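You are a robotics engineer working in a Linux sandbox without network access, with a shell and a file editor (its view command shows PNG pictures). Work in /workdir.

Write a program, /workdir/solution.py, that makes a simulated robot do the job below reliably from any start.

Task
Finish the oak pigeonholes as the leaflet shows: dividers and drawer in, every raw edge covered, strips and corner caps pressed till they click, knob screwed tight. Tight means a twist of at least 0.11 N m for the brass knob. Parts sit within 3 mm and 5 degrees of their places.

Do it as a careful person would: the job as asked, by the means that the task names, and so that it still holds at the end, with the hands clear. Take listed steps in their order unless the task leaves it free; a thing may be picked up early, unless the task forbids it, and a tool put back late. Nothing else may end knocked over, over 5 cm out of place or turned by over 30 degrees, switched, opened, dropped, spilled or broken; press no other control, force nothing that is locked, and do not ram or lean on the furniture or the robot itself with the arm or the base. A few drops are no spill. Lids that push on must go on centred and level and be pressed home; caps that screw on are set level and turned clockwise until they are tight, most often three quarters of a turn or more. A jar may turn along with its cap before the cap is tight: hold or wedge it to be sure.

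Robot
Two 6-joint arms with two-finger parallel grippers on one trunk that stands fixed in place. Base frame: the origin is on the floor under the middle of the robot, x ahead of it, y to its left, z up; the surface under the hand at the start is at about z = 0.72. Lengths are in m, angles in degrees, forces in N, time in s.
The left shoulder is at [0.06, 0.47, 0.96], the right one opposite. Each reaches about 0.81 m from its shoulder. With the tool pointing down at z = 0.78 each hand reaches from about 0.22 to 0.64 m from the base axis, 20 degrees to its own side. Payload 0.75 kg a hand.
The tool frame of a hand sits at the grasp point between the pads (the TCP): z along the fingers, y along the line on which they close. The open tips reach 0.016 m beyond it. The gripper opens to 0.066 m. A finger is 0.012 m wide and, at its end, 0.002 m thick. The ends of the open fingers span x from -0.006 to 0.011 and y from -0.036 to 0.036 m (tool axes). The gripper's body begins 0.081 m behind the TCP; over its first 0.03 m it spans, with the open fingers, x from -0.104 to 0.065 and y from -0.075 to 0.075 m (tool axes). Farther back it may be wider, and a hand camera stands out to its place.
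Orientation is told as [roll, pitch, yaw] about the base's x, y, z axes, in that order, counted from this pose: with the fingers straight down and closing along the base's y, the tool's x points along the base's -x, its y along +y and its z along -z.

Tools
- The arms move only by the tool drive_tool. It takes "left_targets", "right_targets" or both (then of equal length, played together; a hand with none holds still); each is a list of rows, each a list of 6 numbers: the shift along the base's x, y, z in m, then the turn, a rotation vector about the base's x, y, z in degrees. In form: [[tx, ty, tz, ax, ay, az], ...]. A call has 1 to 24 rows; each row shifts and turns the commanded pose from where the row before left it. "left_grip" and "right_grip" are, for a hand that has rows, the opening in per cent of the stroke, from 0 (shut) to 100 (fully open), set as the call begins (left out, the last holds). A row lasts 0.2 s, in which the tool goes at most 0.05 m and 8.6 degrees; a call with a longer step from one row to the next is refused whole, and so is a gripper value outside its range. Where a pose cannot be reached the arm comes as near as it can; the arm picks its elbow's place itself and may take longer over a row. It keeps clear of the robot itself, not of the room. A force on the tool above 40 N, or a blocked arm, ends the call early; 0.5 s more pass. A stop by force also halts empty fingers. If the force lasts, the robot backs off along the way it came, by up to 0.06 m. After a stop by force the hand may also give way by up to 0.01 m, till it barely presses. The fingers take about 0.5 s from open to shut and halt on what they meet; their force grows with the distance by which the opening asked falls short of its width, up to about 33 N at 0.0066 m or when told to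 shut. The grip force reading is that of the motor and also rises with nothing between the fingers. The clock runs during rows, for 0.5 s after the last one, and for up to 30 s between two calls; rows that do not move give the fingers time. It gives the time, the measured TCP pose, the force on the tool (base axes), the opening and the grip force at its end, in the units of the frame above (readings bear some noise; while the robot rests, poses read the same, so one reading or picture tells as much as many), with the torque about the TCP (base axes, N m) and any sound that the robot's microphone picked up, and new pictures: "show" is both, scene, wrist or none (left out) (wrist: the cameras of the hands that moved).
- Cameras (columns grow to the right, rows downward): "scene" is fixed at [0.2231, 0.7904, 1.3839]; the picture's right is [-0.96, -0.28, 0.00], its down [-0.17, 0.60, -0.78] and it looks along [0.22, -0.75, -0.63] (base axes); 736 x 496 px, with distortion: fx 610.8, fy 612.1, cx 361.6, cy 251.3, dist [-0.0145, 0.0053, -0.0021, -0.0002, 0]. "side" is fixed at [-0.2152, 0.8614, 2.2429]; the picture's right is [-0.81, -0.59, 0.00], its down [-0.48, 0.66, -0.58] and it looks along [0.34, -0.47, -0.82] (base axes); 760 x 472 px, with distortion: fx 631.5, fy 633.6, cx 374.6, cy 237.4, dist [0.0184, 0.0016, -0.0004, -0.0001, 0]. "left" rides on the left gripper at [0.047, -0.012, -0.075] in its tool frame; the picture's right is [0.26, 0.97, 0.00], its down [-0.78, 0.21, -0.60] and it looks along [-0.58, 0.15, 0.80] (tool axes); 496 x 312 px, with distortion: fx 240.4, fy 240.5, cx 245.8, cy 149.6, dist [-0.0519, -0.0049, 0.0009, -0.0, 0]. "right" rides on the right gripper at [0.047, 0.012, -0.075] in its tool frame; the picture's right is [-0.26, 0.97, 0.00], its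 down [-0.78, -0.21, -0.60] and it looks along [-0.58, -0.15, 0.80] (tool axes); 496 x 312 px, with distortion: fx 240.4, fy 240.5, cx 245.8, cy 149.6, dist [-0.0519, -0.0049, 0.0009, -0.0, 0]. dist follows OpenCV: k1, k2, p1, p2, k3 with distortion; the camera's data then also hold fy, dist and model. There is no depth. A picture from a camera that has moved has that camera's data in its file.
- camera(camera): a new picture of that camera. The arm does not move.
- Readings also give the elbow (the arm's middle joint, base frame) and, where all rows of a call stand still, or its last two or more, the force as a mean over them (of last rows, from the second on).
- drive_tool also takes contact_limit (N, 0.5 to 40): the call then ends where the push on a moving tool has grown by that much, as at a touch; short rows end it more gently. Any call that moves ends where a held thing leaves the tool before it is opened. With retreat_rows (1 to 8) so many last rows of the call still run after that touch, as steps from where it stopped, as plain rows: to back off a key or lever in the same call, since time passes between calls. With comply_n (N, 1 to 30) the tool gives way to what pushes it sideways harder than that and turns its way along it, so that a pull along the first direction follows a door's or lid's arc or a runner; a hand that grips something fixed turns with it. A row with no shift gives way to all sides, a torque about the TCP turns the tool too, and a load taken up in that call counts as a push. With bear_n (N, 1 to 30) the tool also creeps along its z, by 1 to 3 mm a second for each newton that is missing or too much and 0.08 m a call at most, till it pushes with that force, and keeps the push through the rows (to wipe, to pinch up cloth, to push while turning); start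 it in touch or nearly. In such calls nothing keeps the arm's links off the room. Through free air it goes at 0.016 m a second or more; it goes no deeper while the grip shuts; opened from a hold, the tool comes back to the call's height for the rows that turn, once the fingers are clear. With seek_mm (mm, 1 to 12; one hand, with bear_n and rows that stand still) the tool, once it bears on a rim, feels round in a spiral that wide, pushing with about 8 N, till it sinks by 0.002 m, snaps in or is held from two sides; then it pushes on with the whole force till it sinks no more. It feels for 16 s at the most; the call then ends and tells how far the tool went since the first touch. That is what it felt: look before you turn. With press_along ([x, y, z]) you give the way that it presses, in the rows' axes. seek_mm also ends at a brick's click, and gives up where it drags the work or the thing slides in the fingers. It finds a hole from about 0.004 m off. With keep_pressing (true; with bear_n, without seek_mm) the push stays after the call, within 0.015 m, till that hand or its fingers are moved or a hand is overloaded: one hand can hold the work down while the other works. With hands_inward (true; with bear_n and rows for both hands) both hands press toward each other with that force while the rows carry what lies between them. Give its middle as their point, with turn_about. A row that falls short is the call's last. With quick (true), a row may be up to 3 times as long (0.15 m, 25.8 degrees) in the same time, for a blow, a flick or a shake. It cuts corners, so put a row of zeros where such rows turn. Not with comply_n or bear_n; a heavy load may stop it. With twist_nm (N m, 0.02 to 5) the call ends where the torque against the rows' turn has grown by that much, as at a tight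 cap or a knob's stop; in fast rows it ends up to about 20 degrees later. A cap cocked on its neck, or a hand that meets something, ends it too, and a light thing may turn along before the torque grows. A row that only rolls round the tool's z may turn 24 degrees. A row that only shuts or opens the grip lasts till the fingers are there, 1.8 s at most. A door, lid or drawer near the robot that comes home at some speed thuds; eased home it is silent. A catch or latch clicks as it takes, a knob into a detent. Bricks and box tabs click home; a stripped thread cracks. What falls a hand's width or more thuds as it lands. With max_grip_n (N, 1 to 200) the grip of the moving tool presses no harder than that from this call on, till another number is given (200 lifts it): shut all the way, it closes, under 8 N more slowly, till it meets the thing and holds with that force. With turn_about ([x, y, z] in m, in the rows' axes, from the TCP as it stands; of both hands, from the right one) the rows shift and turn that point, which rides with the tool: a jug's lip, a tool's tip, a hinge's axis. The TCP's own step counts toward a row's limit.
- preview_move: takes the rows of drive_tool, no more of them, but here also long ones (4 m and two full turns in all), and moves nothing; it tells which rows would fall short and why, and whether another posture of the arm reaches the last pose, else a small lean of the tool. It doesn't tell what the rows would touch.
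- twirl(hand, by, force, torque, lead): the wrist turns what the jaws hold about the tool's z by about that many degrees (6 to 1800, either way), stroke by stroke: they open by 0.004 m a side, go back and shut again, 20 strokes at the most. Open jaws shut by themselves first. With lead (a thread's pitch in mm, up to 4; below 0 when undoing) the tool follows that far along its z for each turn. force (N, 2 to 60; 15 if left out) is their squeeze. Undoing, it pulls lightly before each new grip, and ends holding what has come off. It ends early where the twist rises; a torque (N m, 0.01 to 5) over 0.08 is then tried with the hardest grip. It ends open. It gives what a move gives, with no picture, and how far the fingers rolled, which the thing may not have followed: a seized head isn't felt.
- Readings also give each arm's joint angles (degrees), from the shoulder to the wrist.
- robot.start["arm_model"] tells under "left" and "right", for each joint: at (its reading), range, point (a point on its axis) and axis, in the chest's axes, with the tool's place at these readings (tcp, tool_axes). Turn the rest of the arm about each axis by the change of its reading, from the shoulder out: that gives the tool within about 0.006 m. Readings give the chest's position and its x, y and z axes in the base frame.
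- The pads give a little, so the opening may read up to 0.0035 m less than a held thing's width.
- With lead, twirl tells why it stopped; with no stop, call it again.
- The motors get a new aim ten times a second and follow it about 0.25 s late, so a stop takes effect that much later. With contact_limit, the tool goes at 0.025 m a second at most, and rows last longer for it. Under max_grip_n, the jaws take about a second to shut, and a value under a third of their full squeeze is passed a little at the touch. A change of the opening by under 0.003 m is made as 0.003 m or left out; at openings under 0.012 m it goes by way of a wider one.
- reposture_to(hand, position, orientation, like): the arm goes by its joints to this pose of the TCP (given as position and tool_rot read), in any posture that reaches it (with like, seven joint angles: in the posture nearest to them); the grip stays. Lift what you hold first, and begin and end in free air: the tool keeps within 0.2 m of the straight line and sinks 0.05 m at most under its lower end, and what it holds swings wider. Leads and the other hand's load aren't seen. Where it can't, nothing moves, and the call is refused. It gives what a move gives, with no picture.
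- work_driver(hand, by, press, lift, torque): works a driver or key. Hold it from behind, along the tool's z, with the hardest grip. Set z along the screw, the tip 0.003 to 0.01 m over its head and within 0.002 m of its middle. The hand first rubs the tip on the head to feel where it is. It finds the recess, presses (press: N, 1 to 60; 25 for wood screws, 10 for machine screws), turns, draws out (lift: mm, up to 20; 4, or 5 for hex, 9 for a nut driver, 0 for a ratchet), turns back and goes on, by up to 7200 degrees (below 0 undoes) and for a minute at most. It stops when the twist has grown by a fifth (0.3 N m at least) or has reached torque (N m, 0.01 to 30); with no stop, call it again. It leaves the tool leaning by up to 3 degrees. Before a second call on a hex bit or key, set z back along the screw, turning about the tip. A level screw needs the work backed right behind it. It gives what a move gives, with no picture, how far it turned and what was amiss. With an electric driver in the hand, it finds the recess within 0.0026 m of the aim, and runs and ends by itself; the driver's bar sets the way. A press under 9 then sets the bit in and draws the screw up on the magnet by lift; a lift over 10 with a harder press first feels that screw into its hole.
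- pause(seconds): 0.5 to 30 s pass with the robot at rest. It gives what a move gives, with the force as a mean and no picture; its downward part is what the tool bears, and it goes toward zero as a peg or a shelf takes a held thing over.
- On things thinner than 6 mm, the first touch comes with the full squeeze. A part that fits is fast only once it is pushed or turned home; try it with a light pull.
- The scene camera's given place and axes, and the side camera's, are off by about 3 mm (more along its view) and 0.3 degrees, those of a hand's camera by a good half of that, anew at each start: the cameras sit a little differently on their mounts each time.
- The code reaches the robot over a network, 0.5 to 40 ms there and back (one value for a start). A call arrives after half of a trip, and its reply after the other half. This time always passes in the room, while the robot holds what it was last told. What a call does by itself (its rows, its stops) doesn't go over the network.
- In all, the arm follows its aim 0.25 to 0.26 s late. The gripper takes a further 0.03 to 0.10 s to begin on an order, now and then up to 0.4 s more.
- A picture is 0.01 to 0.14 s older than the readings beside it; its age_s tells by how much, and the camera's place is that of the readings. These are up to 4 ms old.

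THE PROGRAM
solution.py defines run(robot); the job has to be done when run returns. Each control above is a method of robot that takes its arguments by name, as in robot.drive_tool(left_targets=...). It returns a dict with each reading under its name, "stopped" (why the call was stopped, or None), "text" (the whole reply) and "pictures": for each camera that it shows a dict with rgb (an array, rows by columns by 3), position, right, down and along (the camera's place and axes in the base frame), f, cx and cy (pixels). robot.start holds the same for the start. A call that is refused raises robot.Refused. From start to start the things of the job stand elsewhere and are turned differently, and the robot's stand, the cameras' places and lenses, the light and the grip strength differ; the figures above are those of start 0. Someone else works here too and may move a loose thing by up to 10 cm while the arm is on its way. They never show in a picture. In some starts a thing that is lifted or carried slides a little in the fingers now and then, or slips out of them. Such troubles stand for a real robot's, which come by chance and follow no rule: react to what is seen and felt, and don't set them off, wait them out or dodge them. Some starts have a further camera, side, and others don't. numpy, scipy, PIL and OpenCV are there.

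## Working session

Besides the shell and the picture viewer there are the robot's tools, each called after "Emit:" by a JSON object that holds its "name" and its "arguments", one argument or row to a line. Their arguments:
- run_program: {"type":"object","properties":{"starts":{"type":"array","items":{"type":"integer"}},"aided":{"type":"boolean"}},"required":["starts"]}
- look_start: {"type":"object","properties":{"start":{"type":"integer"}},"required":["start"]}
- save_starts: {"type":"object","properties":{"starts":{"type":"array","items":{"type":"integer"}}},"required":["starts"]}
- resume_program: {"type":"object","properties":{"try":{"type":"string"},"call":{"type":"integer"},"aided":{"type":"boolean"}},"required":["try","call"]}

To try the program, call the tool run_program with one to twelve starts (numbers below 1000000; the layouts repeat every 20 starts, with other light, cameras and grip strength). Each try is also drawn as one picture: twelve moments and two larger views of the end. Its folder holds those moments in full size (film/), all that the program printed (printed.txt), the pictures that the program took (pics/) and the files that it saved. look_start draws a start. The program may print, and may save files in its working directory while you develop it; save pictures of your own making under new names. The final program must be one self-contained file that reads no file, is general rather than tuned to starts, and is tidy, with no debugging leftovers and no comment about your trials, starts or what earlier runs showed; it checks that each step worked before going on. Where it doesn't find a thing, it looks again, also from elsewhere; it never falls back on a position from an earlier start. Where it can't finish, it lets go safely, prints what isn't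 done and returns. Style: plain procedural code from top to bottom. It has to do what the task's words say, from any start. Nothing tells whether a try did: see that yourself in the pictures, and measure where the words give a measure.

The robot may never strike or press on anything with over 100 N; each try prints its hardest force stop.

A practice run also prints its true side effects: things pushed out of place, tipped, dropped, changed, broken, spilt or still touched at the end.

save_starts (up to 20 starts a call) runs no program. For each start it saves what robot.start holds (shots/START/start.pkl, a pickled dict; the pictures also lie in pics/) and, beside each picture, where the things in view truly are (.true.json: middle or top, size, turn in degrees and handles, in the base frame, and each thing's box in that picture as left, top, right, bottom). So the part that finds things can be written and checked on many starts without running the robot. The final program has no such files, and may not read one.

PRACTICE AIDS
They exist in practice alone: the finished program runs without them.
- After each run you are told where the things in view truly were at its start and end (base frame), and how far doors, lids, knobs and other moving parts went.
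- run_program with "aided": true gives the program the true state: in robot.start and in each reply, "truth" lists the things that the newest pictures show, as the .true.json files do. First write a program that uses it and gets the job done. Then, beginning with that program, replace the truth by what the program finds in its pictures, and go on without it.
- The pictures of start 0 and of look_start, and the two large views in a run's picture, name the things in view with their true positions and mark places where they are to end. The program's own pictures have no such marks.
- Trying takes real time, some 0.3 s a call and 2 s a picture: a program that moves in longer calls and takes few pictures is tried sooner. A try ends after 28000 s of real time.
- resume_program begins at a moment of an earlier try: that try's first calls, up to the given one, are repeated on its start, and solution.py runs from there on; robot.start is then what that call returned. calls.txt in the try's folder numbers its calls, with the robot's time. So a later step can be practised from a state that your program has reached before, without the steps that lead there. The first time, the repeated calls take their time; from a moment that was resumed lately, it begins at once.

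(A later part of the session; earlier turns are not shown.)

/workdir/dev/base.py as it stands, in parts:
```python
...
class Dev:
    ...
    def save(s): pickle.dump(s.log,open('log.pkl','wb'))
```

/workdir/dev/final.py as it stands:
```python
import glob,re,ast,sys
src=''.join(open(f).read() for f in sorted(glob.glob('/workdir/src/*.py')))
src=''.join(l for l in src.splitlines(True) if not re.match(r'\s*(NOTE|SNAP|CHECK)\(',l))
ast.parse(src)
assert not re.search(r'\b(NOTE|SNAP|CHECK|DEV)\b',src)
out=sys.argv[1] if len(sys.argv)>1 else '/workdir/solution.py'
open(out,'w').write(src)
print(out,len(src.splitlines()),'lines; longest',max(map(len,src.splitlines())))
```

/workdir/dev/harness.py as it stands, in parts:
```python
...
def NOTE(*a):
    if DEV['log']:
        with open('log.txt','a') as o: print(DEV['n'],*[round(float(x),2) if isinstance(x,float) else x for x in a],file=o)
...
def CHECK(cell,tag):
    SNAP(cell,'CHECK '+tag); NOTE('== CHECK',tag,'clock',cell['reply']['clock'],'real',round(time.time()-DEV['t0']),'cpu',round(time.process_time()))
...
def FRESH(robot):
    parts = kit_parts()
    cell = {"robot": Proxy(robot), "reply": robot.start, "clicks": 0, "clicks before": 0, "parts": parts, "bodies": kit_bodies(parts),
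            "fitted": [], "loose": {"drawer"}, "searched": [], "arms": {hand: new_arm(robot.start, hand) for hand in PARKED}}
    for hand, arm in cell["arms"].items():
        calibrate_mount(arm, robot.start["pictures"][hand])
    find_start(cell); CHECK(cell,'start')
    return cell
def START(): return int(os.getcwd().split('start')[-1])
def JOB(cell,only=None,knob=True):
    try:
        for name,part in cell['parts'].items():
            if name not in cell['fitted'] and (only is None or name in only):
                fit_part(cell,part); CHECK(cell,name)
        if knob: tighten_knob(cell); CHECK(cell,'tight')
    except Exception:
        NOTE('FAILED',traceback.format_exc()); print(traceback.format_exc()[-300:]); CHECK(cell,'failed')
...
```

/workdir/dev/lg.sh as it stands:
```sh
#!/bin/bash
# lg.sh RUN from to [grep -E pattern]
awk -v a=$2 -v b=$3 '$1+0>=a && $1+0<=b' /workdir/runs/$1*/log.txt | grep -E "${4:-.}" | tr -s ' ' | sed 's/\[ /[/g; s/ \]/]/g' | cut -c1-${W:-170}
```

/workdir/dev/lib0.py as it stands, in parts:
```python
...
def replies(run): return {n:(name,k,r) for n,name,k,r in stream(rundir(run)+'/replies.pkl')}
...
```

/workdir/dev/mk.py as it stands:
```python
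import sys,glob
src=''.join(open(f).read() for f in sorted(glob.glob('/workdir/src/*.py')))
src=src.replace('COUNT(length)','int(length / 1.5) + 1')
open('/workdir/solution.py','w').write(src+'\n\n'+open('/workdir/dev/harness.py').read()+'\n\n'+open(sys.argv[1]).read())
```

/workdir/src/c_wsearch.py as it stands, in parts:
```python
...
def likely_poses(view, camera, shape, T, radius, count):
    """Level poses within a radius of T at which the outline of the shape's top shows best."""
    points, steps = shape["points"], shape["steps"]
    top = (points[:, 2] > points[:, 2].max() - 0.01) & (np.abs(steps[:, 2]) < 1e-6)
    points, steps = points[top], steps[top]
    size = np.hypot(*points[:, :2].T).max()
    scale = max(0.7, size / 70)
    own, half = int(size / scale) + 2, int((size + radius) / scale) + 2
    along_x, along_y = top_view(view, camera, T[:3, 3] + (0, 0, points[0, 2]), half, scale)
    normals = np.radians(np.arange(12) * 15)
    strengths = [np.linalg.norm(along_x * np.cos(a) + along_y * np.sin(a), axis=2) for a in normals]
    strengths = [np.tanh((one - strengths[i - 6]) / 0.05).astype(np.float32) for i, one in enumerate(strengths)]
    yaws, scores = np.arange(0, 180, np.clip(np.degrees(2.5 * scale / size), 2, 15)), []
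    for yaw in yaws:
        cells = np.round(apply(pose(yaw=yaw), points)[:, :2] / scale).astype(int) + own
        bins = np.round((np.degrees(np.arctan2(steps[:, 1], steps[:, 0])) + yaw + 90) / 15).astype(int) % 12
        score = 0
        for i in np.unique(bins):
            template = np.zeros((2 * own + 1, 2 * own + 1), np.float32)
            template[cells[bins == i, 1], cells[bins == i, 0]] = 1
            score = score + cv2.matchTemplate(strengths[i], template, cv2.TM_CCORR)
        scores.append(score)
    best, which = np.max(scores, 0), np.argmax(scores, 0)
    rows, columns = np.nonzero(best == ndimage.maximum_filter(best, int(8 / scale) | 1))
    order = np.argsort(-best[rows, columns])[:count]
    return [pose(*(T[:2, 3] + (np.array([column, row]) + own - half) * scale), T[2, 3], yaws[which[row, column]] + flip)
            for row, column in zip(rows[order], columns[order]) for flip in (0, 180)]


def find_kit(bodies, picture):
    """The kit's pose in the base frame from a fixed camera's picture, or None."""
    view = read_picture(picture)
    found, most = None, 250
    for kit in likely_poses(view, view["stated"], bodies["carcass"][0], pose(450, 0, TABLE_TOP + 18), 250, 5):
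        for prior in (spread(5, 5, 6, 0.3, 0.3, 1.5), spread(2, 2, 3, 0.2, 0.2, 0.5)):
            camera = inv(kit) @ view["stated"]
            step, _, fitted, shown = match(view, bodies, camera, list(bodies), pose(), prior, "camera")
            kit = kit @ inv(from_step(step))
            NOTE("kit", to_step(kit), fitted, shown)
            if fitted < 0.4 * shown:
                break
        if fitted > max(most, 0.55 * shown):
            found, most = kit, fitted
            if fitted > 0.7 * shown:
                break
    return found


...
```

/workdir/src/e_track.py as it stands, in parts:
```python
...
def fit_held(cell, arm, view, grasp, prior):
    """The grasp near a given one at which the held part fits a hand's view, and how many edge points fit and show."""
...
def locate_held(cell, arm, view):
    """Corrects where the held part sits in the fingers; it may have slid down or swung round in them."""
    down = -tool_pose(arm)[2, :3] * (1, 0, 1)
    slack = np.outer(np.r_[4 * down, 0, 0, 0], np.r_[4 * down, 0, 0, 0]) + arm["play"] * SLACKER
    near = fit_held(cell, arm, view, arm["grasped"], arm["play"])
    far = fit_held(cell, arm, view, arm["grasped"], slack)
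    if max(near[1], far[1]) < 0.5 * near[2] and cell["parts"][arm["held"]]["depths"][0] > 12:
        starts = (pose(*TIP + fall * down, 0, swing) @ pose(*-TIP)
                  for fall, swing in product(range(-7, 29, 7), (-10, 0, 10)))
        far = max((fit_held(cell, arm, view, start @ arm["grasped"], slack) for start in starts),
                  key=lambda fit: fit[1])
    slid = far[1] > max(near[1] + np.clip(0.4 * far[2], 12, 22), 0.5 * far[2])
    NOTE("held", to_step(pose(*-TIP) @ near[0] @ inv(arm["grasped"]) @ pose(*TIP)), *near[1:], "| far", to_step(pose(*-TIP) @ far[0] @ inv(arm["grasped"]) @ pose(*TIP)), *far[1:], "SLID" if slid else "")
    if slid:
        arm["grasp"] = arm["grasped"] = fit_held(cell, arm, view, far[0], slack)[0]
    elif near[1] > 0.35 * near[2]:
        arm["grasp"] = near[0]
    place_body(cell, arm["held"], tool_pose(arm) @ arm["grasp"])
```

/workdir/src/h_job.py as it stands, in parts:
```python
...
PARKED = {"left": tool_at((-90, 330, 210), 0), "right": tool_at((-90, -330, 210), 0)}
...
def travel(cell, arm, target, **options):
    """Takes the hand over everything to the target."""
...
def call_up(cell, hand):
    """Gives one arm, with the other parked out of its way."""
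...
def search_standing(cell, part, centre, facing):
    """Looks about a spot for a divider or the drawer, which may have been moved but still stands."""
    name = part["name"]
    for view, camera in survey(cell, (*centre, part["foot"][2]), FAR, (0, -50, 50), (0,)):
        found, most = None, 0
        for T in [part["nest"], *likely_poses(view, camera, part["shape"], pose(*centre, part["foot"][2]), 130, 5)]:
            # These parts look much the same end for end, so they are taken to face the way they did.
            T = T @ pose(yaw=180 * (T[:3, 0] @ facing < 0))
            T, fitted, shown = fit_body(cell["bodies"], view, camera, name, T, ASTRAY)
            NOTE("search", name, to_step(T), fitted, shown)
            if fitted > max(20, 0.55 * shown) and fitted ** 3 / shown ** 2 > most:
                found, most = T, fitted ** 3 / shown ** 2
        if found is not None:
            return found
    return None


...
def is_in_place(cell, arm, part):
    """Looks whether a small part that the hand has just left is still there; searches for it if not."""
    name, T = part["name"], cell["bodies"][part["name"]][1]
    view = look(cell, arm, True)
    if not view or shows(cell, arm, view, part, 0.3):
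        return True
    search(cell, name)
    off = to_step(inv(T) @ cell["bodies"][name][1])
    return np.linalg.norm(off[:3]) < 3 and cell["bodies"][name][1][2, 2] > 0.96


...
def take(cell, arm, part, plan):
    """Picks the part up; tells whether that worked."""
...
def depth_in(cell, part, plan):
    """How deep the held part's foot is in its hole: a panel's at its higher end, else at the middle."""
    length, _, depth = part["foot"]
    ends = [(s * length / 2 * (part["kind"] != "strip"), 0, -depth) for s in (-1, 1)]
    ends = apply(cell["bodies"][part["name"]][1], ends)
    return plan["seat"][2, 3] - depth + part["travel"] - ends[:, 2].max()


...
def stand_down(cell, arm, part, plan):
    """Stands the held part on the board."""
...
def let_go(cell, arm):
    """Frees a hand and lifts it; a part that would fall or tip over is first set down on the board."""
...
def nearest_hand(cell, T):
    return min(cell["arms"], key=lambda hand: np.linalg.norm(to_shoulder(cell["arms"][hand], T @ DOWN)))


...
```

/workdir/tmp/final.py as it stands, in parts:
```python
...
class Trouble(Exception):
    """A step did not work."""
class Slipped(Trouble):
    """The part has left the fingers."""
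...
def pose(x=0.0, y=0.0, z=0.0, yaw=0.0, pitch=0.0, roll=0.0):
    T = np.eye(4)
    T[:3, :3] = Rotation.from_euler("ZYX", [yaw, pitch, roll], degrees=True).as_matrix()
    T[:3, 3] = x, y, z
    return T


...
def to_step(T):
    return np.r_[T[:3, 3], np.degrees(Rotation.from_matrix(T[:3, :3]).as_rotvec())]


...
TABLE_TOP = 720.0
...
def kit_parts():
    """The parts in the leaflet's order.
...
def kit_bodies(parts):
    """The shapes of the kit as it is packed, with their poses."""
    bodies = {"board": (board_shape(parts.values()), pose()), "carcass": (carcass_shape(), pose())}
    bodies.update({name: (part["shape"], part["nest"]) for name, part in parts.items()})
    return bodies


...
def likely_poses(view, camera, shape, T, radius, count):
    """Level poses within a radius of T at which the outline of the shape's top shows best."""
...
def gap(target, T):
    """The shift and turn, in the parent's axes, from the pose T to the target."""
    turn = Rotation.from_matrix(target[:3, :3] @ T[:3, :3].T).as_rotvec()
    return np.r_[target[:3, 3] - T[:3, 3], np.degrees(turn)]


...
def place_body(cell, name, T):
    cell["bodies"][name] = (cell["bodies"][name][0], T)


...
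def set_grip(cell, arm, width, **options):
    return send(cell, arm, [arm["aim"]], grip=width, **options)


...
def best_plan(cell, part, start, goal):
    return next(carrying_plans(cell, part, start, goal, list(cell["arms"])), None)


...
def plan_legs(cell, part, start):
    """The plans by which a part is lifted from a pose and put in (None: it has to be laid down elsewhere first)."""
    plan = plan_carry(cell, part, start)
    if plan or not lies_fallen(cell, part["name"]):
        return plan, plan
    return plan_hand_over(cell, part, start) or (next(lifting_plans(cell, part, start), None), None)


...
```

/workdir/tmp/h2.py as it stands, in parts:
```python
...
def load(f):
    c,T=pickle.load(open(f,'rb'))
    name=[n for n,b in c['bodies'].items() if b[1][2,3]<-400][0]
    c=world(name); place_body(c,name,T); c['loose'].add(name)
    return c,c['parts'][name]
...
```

```bash
cd /workdir; python3 - <<'EOF'
p='src/e_track.py'; s=open(p).read()
a='''        arm["grasp"] = arm["grasped"] = fit_held(cell, arm, view, far[0], slack)[0]
'''
b='''        far = max(far, fit_held(cell, arm, view, far[0], slack), key=lambda fit: fit[1])
        arm["grasp"] = arm["grasped"] = far[0]
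'''
assert a in s
open(p,'w').write(s.replace(a,b))
EOF
W=150 dev/lg.sh 046_start102 0 300 "PLAN|CHECK|see |TROUBLE|\*\*\*|grip|BAD|SLID" | head -120
```

```text
10 == CHECK start clock 21.2 real 35 cpu 8
12 see drawer [0.12 -0.21 0.03 -0. -0. 0.01] 42 100
14 == CHECK found drawer clock 28.2 real 54 cpu 12
16 see drawer [-0.1 -0.16 0.07 -0.01 -0.01 -0.07] 33 93
18 see drawer [-0.12 -0.13 0.03 -0.01 -0.02 -0.24] 68 97
23 grip drawer 51.7 of 54 [-2.26 1.35 -2.16 0.05 0.23 -0.08]
33 == CHECK displaced clock 60.1 real 96 cpu 15
33 PLAN left upright left 0.62 [0. 0. -33.95] [0.34 0. -0.94] ('left', True)
35 see left upright [0. 0.01 -0.03 -0.01 0.01 0.04] 136 144
35 see drawer [0. 0. 0. 0. 0. 0.] 0 0
37 see left upright [-0.09 0.02 -0.06 -0.02 -0.05 -0.02] 178 208
37 see drawer [0. 0. 0. 0. 0. 0.] 0 0
41 grip left upright 15.6 of 16 [-0.26 0.56 -0.55 -0.02 -0.12 -0.03]
98 == CHECK left upright clock 152.1 real 310 cpu 26
98 PLAN right upright left 3.51 [0. 0. -36.] [0. 0. -1.] ('left', False)
100 see right upright [-0.03 -0.01 -0. -0.01 -0.04 0.] 193 195
100 see drawer [0. 0. 0. 0. 0. 0.] 0 0
102 see right upright [-0.06 0. -0.04 -0.01 -0. -0.] 222 235
102 see drawer [0. 0. 0. 0. 0. 0.] 0 0
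105 grip right upright 15.6 of 16 [-0.46 -0.3 0.05 -0. 0.46 0.18]
114 == CHECK staged right upright clock 179.9 real 345 cpu 30
114 PLAN right upright right 0.45 [-0. 0. -34.45] [-0.26 0. -0.97] ('right', True)
117 see right upright [0.13 -0.53 0.05 0.06 0. 0.13] 182 201
117 see drawer [-0.73 0. -0.01 -0. -0. 0.28] 3 19
120 == CHECK found drawer clock 196.1 real 360 cpu 34
120 == CHECK staged right upright clock 196.1 real 360 cpu 34
120 PLAN BACK left 1.38 13 68.0 [0. 0. -1.]
122 see drawer [-1.81 -0.74 -0.05 -0. -0.01 0.29] 45 59
122 see right upright [0. 0. 0. 0. 0. 0.] 0 0
124 see drawer [0.45 -0.09 -0.26 -0.01 -0.07 -0.04] 84 99
124 see right upright [0. 0. 0. 0. 0. 0.] 0 0
128 grip drawer 53.6 of 54 [-0.22 0.87 0.32 0.4 0.01 -0.05]
137 PLAN right upright right 0.45 [-0. 0. -34.45] [-0.26 0. -0.97] ('right', True)
140 see right upright [0.02 0.1 -0. 0.02 -0. 0.02] 167 176
140 see drawer [0.4 1.73 0.05 0.01 0.02 -0.21] 14 16
142 see right upright [0. -0.21 -0.07 0. 0.01 -0.03] 187 206
142 see drawer [0.24 -0.18 -0.01 -0. 0.01 0.63] 15 15
147 grip right upright 15.6 of 16 [0.77 -0.05 -0.44 0.02 -0.01 0.1]
169 == CHECK right upright clock 275.2 real 479 cpu 41
169 PLAN middle divider left 0.61 [0. 0. -33.95] [0.34 0. -0.94] ('left', True)
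172 see middle divider [-0.03 0.02 -0.02 -0.01 -0.01 0.16] 100 106
172 see drawer [0. 0. 0. 0. 0. 0.] 0 0
174 see middle divider [-0.03 0.02 -0.04 -0.02 -0.04 -0.01] 108 124
174 see drawer [0. 0. 0. 0. 0. 0.] 0 0
177 grip middle divider 11.0 of 12 [0.39 -0.76 -0.68 -0.01 -0.16 0.14]
199 == CHECK middle divider clock 324.4 real 562 cpu 44
199 PLAN right divider left 3.42 [0. 0. -36.] [0. 0. -1.] ('left', False)
201 see right divider [0.21 0.01 0.02 -0. -0.06 0.17] 122 122
201 see drawer [0. 0. 0. 0. 0. 0.] 0 0
203 see right divider [0.06 0.01 0.01 -0.01 -0.09 -0.] 146 146
203 see drawer [0. 0. 0. 0. 0. 0.] 0 0
208 grip right divider 11.0 of 12 [-0.31 0.98 -1.84 0.07 -0.39 -0.18]
217 == CHECK staged right divider clock 355.1 real 602 cpu 47
217 PLAN right divider right 0.34 [-0. 0. -34.96] [-0.17 0. -0.98] ('right', True)
220 see right divider [-0.91 0.75 -0.05 0.02 0.01 -0.23] 124 128
220 see drawer [0.16 0.4 0.01 0. 0. -0.19] 12 13
222 see right divider [-0.12 0.04 -0.05 0.04 0.02 0.05] 135 140
222 see drawer [-0.08 -0.92 -0.04 -0.01 -0. 0.89] 12 13
226 grip right divider 11.0 of 12 [1.21 -0.3 -0.34 0.09 -0.27 -0.09]
249 == CHECK right divider clock 408.4 real 699 cpu 53
249 PLAN left divider left 4.41 [-10.04 0. -22.] [0. 0. -1.] ('left', True)
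252 hand left [-0.9 -0.18 -0.1 0.01 -0.03 0.] 47 122 BAD
254 hand left [-0.84 -0.29 -0.19 0.01 -0.02 0.01] 54 147 BAD
255 *** drive_tool ['stopped in row 7 (left hand): the force on the tool passed its limit at 42 N (the readings are from after the stop); the commande
255 TROUBLE the left hand was stopped: stopped in row 7 (left hand): the force on the tool passed its limit at 42 N (the readings are from after the s
258 == CHECK found left divider clock 426.8 real 723 cpu 57
258 PLAN left divider left 0.58 [-5.02 0. -34.96] [0.17 0. -0.98] ('left', True)
260 hand left [0. 0. 0. 0. 0. 0.] 0 0 BAD
262 hand left [0. 0. 0. 0. 0. 0.] 0 0 BAD
264 hand left [0. 0. 0. 0. 0. 0.] 0 0 BAD
267 grip left divider 11.0 of 12 [0.14 -0.68 0.17 -0.1 -0.08 0.1]
270 held [-0.42 -0.42 0.16 -0.28 0.39 -0.01] 47 150 | far [0.35 -0.48 9.29 0.9 1.9 -0.25] 109 138 SLID
```

```bash
cd /workdir; ls runs/046_start102/pics | head -80 | tr '\n' ' '; cat > tmp/sheet.py <<'EOF'
import sys,glob
from PIL import Image,ImageDraw
d=sys.argv[1]; ns=[int(a) for a in sys.argv[2:]]
ims=[]
for n in ns:
    for f in sorted(glob.glob(f'/workdir/runs/{d}/pics/{n:03d}_*.png')):
        im=Image.open(f).convert('RGB').resize((496,312)); ImageDraw.Draw(im).text((4,4),f.split('/')[-1],fill=(255,0,0)); ims.append(im)
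W=3; H=(len(ims)+W-1)//W
S=Image.new('RGB',(496*W,312*H))
for i,im in enumerate(ims): S.paste(im,(496*(i%W),312*(i//W)))
S.save('/workdir/pics/sheet.png')
EOF
python3 tmp/sheet.py 046_start102 28 30 35 100 119 122 124 126 131 133 172 252
```

```text
000_left.json 000_left.png 000_right.json 000_right.png 000_scene.json 000_scene.png 000_side.json 000_side.png 005_left.json 005_left.png 008_left.json 008_left.png 011_right.json 011_right.png 013_right.json 013_right.png 016_left.json 016_left.png 018_left.json 018_left.png 021_left.json 021_left.png 023_left.json 023_left.png 026_left.json 026_left.png 033_left.json 033_left.png 036_left.json 036_left.png 045_left.json 045_left.png 047_left.json 047_left.png 050_left.json 050_left.png 056_left.json 056_left.png 058_left.json 058_left.png 069_left.json 069_left.png 072_left.json 072_left.png 083_left.json 083_left.png 087_left.json 087_left.png 091_left.json 091_left.png 095_left.json 095_left.png 099_left.json 099_left.png 102_left.json 102_left.png 107_left.json 107_left.png 111_left.json 111_left.png 114_left.json 114_left.png 124_left.json 124_left.png 126_left.json 126_left.png 128_left.json 128_left.png 133_left.json 133_left.png 135_left.json 135_left.png 144_right.json 144_right.png 147_left.json 147_left.png 150_left.json 150_left.png 152_left.json 152_left.png 
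```

```bash
cd /workdir; cat > tmp/sheet.py <<'EOF'
import sys,glob,pickle
from PIL import Image,ImageDraw
d=sys.argv[1]; ns=[int(a) for a in sys.argv[2:]]
ims=[]
with open(f'/workdir/runs/{d}/replies.pkl','rb') as f:
    while True:
        try: n,name,k,r=pickle.load(f)
        except Exception: break
        if n in ns:
            for c,p in r.get('pictures',{}).items():
                im=Image.fromarray(p['rgb']).convert('RGB').resize((496,312)); ImageDraw.Draw(im).text((4,4),f'{n} {c}',fill=(255,0,0)); ims.append(im)
W=3; H=(len(ims)+W-1)//W
S=Image.new('RGB',(496*W,312*H))
for i,im in enumerate(ims): S.paste(im,(496*(i%W),312*(i//W)))
S.save('/workdir/pics/sheet.png')
EOF
python3 tmp/sheet.py 046_start102 14 16 18 27 29 119 120 122 124 126 131 133 252 254
```

```text
(no output)
```

View /workdir/pics/sheet.png

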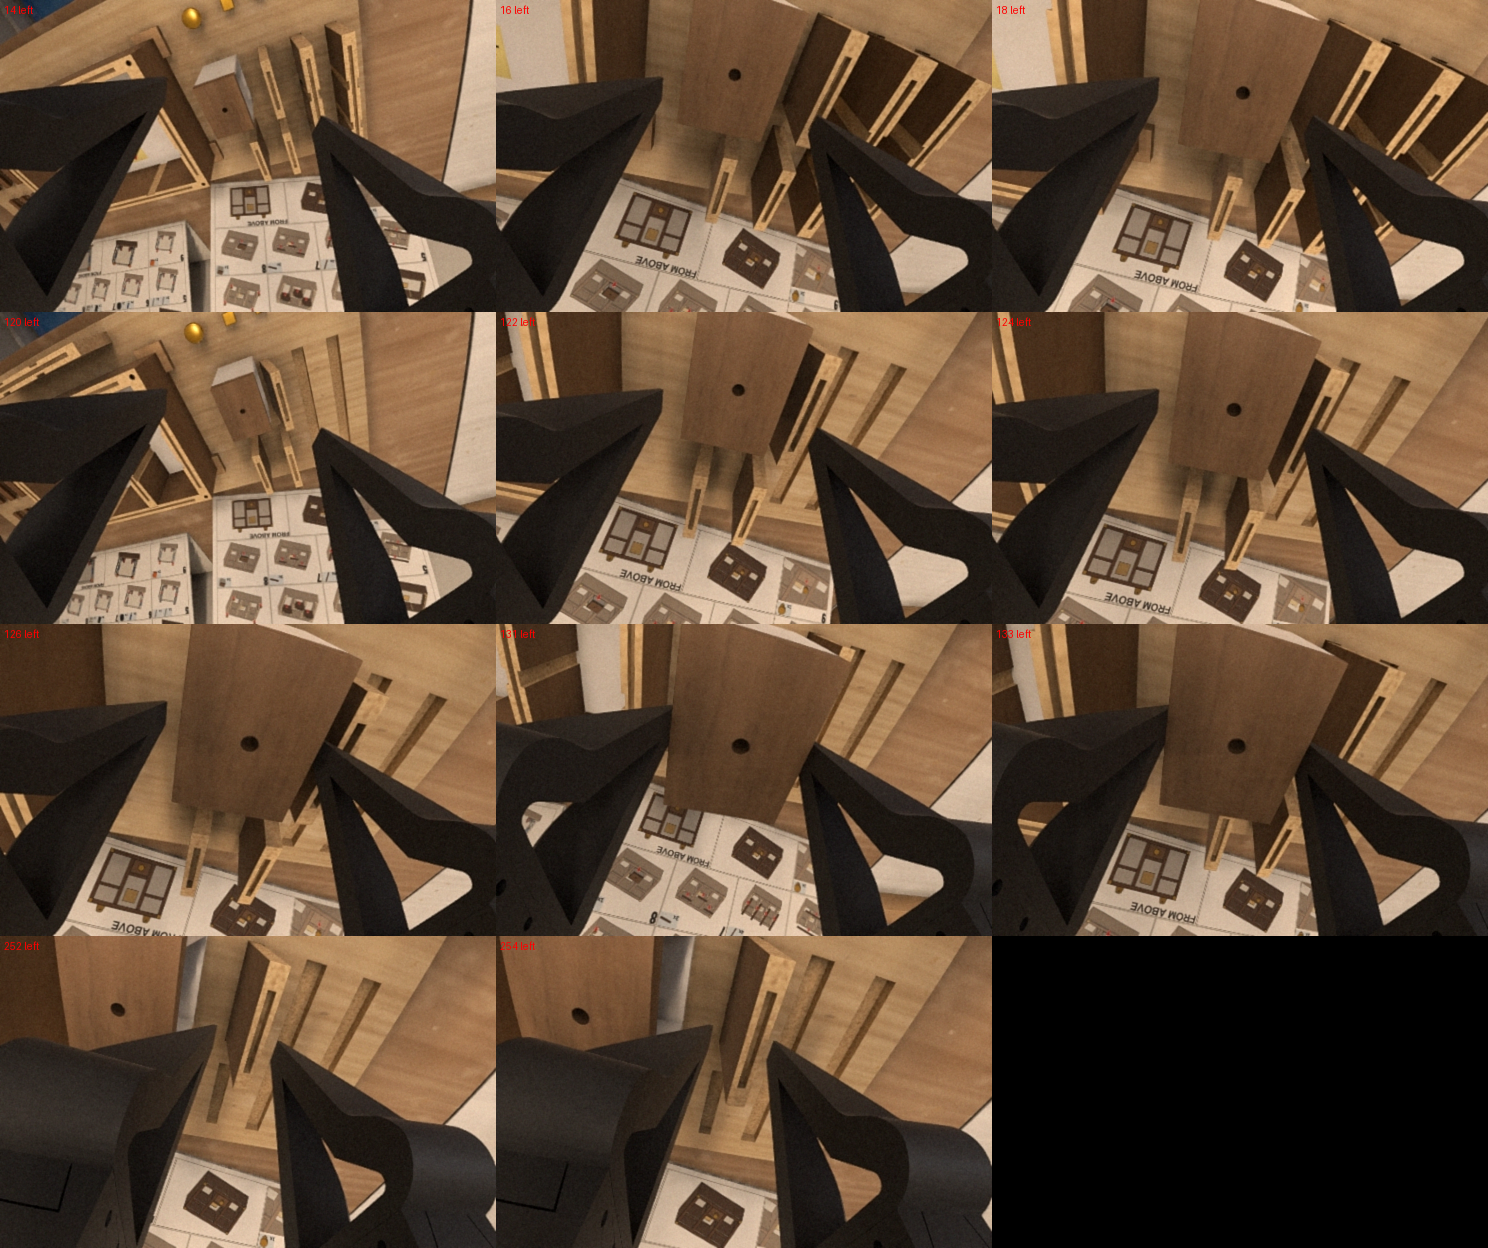

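```bash
cd /workdir; python3 - <<'EOF'
p='src/h_job.py'; s=open(p).read()
def rep(a,b):
    global s
    assert s.count(a)==1,(s.count(a),a)
    s=s.replace(a,b)
rep('''        for T in [part["nest"], *likely_poses(view, camera, part["shape"], pose(*centre, part["foot"][2]), 130, 5)]:
            # These parts look much the same end for end, so they are taken to face the way they did.
            T = T @ pose(yaw=180 * (T[:3, 0] @ facing < 0))
''','''        likely = likely_poses(view, camera, part["shape"], pose(*centre, part["foot"][2]), 130, 5)
        for T in [part["nest"], part["home"], *likely[::2]]:
            # These parts look much the same end for end, so they are taken to face the way they did.
            T = T @ pose(yaw=180 * (T[:3, 0] @ facing < 0))
''')
rep('''    name = part["name"]
    lifting, plan = plan_legs(cell, part, cell["bodies"][name][1])
''','''    name, T = part["name"], cell["bodies"][part["name"]][1]
    if name == "drawer" and np.linalg.norm(gap(part["home"], T)) < 5:
        return {"final": True, "seat": part["home"], "hand": nearest_hand(cell, T)}
    lifting, plan = plan_legs(cell, part, T)
''')
open(p,'w').write(s)
EOF
cat > tmp/d4.py <<'EOF'
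EARLY={102:(-20,250,0),103:(0,190,0),105:(-58,205,0),106:(15,243,8)}
LATE={107:(-30,193,0),109:(60,300,15)}
# start -> {part: (what, depth)}
FORCE={28:{'left upright':('trouble',11),'drawer':('slip',40)},
       29:{'left divider':('trouble',11),'right upright':('slip',40)},
       69:{'drawer':('trouble',11),'middle divider':('slip',40)},
       88:{'right upright':('stuck',11),'right divider':('trouble',40)},
       100:{'right upright':('trouble',11),'drawer':('stuck',11)},
       108:{'left upright':('slip',30),'drawer':('trouble',40)}}
TODO={}
_lower=lower
def lower(cell,arm,part,plan,goal,tries):
    what=TODO.get(part['name'])
    if what and tries==20:
        del TODO[part['name']]
        if what[1]>15: _lower(cell,arm,part,plan,what[1],20)
        NOTE('FORCED',what,part['name'],depth_in(cell,part,plan))
        if what[0]=='stuck': return False
        if what[0]=='slip':
            arm['held']=None; set_grip(cell,arm,part['size'][1]+9); raise Slipped('test slip')
        raise Trouble('test')
    return _lower(cell,arm,part,plan,goal,tries)
def MOVE(cell,x,y,yaw):
    D=cell['parts']['drawer']
    for _ in range(5):
        plan=best_plan(cell,D,cell['bodies']['drawer'][1],pose(x,y,92,yaw))
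        if not plan: print('no plan to displace'); return
        arm=call_up(cell,plan['hand'])
        if take(cell,arm,D,plan): break
    stand_down(cell,arm,D,plan); travel(cell,arm,PARKED[arm['hand']])
    place_body(cell,'drawer',D['nest']); CHECK(cell,'displaced')
def run(robot):
    cell=FRESH(robot); s=START(); TODO.update(FORCE.get(s,{}))
    try:
        if s in EARLY: MOVE(cell,*EARLY[s])
        JOB(cell,[n for n,p in cell['parts'].items() if p['kind']=='divider'],knob=False)
        if s in LATE: MOVE(cell,*LATE[s])
        JOB(cell,['drawer'],knob=False)
        for hand,arm in cell['arms'].items():
            let_go(cell,arm); travel(cell,arm,PARKED[hand])
    except Exception:
        NOTE('FAILED',traceback.format_exc()); print(traceback.format_exc()[-300:])
    print(cell['fitted'])
EOF
python3 dev/final.py tmp/final_check.py; python3 dev/mk.py tmp/d4.py; python3 -c "import ast;ast.parse(open('solution.py').read())"
```

```text
tmp/final_check.py 2234 lines; longest 120
```

```bash
cd /workdir; python3 - <<'EOF'
def rep(a,b):
    global s
    assert s.count(a)==1,(s.count(a),a)
    s=s.replace(a,b)
p='src/h_job.py'; s=open(p).read()
rep('*likely[::2]]','*likely]')
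open(p,'w').write(s)
p='src/c_wsearch.py'; s=open(p).read()
rep('''    return [pose(*(T[:2, 3] + (np.array([column, row]) + own - half) * scale), T[2, 3], yaws[which[row, column]] + flip)
            for row, column in zip(rows[order], columns[order]) for flip in (0, 180)]
''','''    return [pose(*(T[:2, 3] + (np.array([column, row]) + own - half) * scale), T[2, 3], yaws[which[row, column]])
            for row, column in zip(rows[order], columns[order])]
''')
rep('''    """Level poses within a radius of T at which the outline of the shape's top shows best."""''',
    '''    """Level poses within a radius of T at which the outline of the shape's top shows best, but for a half turn."""''')
rep('''    for kit in likely_poses(view, view["stated"], bodies["carcass"][0], pose(450, 0, TABLE_TOP + 18), 250, 5):
''','''    likely = likely_poses(view, view["stated"], bodies["carcass"][0], pose(450, 0, TABLE_TOP + 18), 250, 5)
    for kit in (T @ pose(yaw=flip) for T in likely for flip in (0, 180)):
''')
open(p,'w').write(s)
EOF
python3 dev/final.py tmp/final_check.py; python3 dev/mk.py tmp/d4.py
cat > tmp/fk.py <<'EOF'
import sys,glob,pickle
src=''.join(open(f).read() for f in sorted(glob.glob('/workdir/src/*.py')))
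exec(src+'\n\n'+open('/workdir/dev/harness.py').read())
old={}
exec(''.join(open(f).read() for f in sorted(glob.glob('/workdir/old/src_ctx16/*.py')))+'\n\n'+open('/workdir/dev/harness.py').read(),old)
for d in sorted(glob.glob('/workdir/shots/*'))[:6]:
    st=pickle.load(open(d+'/start.pkl','rb'))
    B=kit_bodies(kit_parts())
    a=find_kit(B,st['pictures']['scene']); b=old['find_kit'](B,st['pictures']['scene'])
    print(d,to_step(a),to_step(b))
EOF
OMP_NUM_THREADS=1 python3 tmp/fk.py
```

```text
tmp/final_check.py 2235 lines; longest 120
/workdir/shots/0 [459.05 -12.57 736.69  -0.07   0.01   0.09] [459.05 -12.57 736.69  -0.07   0.01   0.09]Traceback (most recent call last):
  File "/workdir/tmp/fk.py", line 10, in <module>
    print(d,to_step(a),to_step(b))
            ~~~~~~~^^^
  File "<string>", line 55, in to_step
TypeError: 'NoneType' object is not subscriptable
```

```bash
cd /workdir; sed -i 's/print(d,to_step(a),to_step(b))/print(d,None if a is None else to_step(a),None if b is None else to_step(b))/' tmp/fk.py; OMP_NUM_THREADS=1 python3 tmp/fk.py
```

```text
/workdir/shots/0 [459.05 -12.57 736.69  -0.07   0.01   0.09] [459.05 -12.57 736.69  -0.07   0.01   0.09]
/workdir/shots/1 None None
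/workdir/shots/10 [450.35 -14.3  742.7    0.08   0.05  -0.1 ] [450.35 -14.3  742.7    0.08   0.05  -0.1 ]
/workdir/shots/11 [455.69 -19.46 736.79  -0.06  -0.31  -0.05] [455.69 -19.46 736.79  -0.06  -0.31  -0.05]
/workdir/shots/12 [456.8  -13.78 736.73  -0.04  -0.1    0.13] [456.8  -13.78 736.73  -0.04  -0.1    0.13]
/workdir/shots/13 [457.79 -13.78 735.58   0.03   0.06   0.24] [457.79 -13.78 735.58   0.03   0.06   0.24]
```

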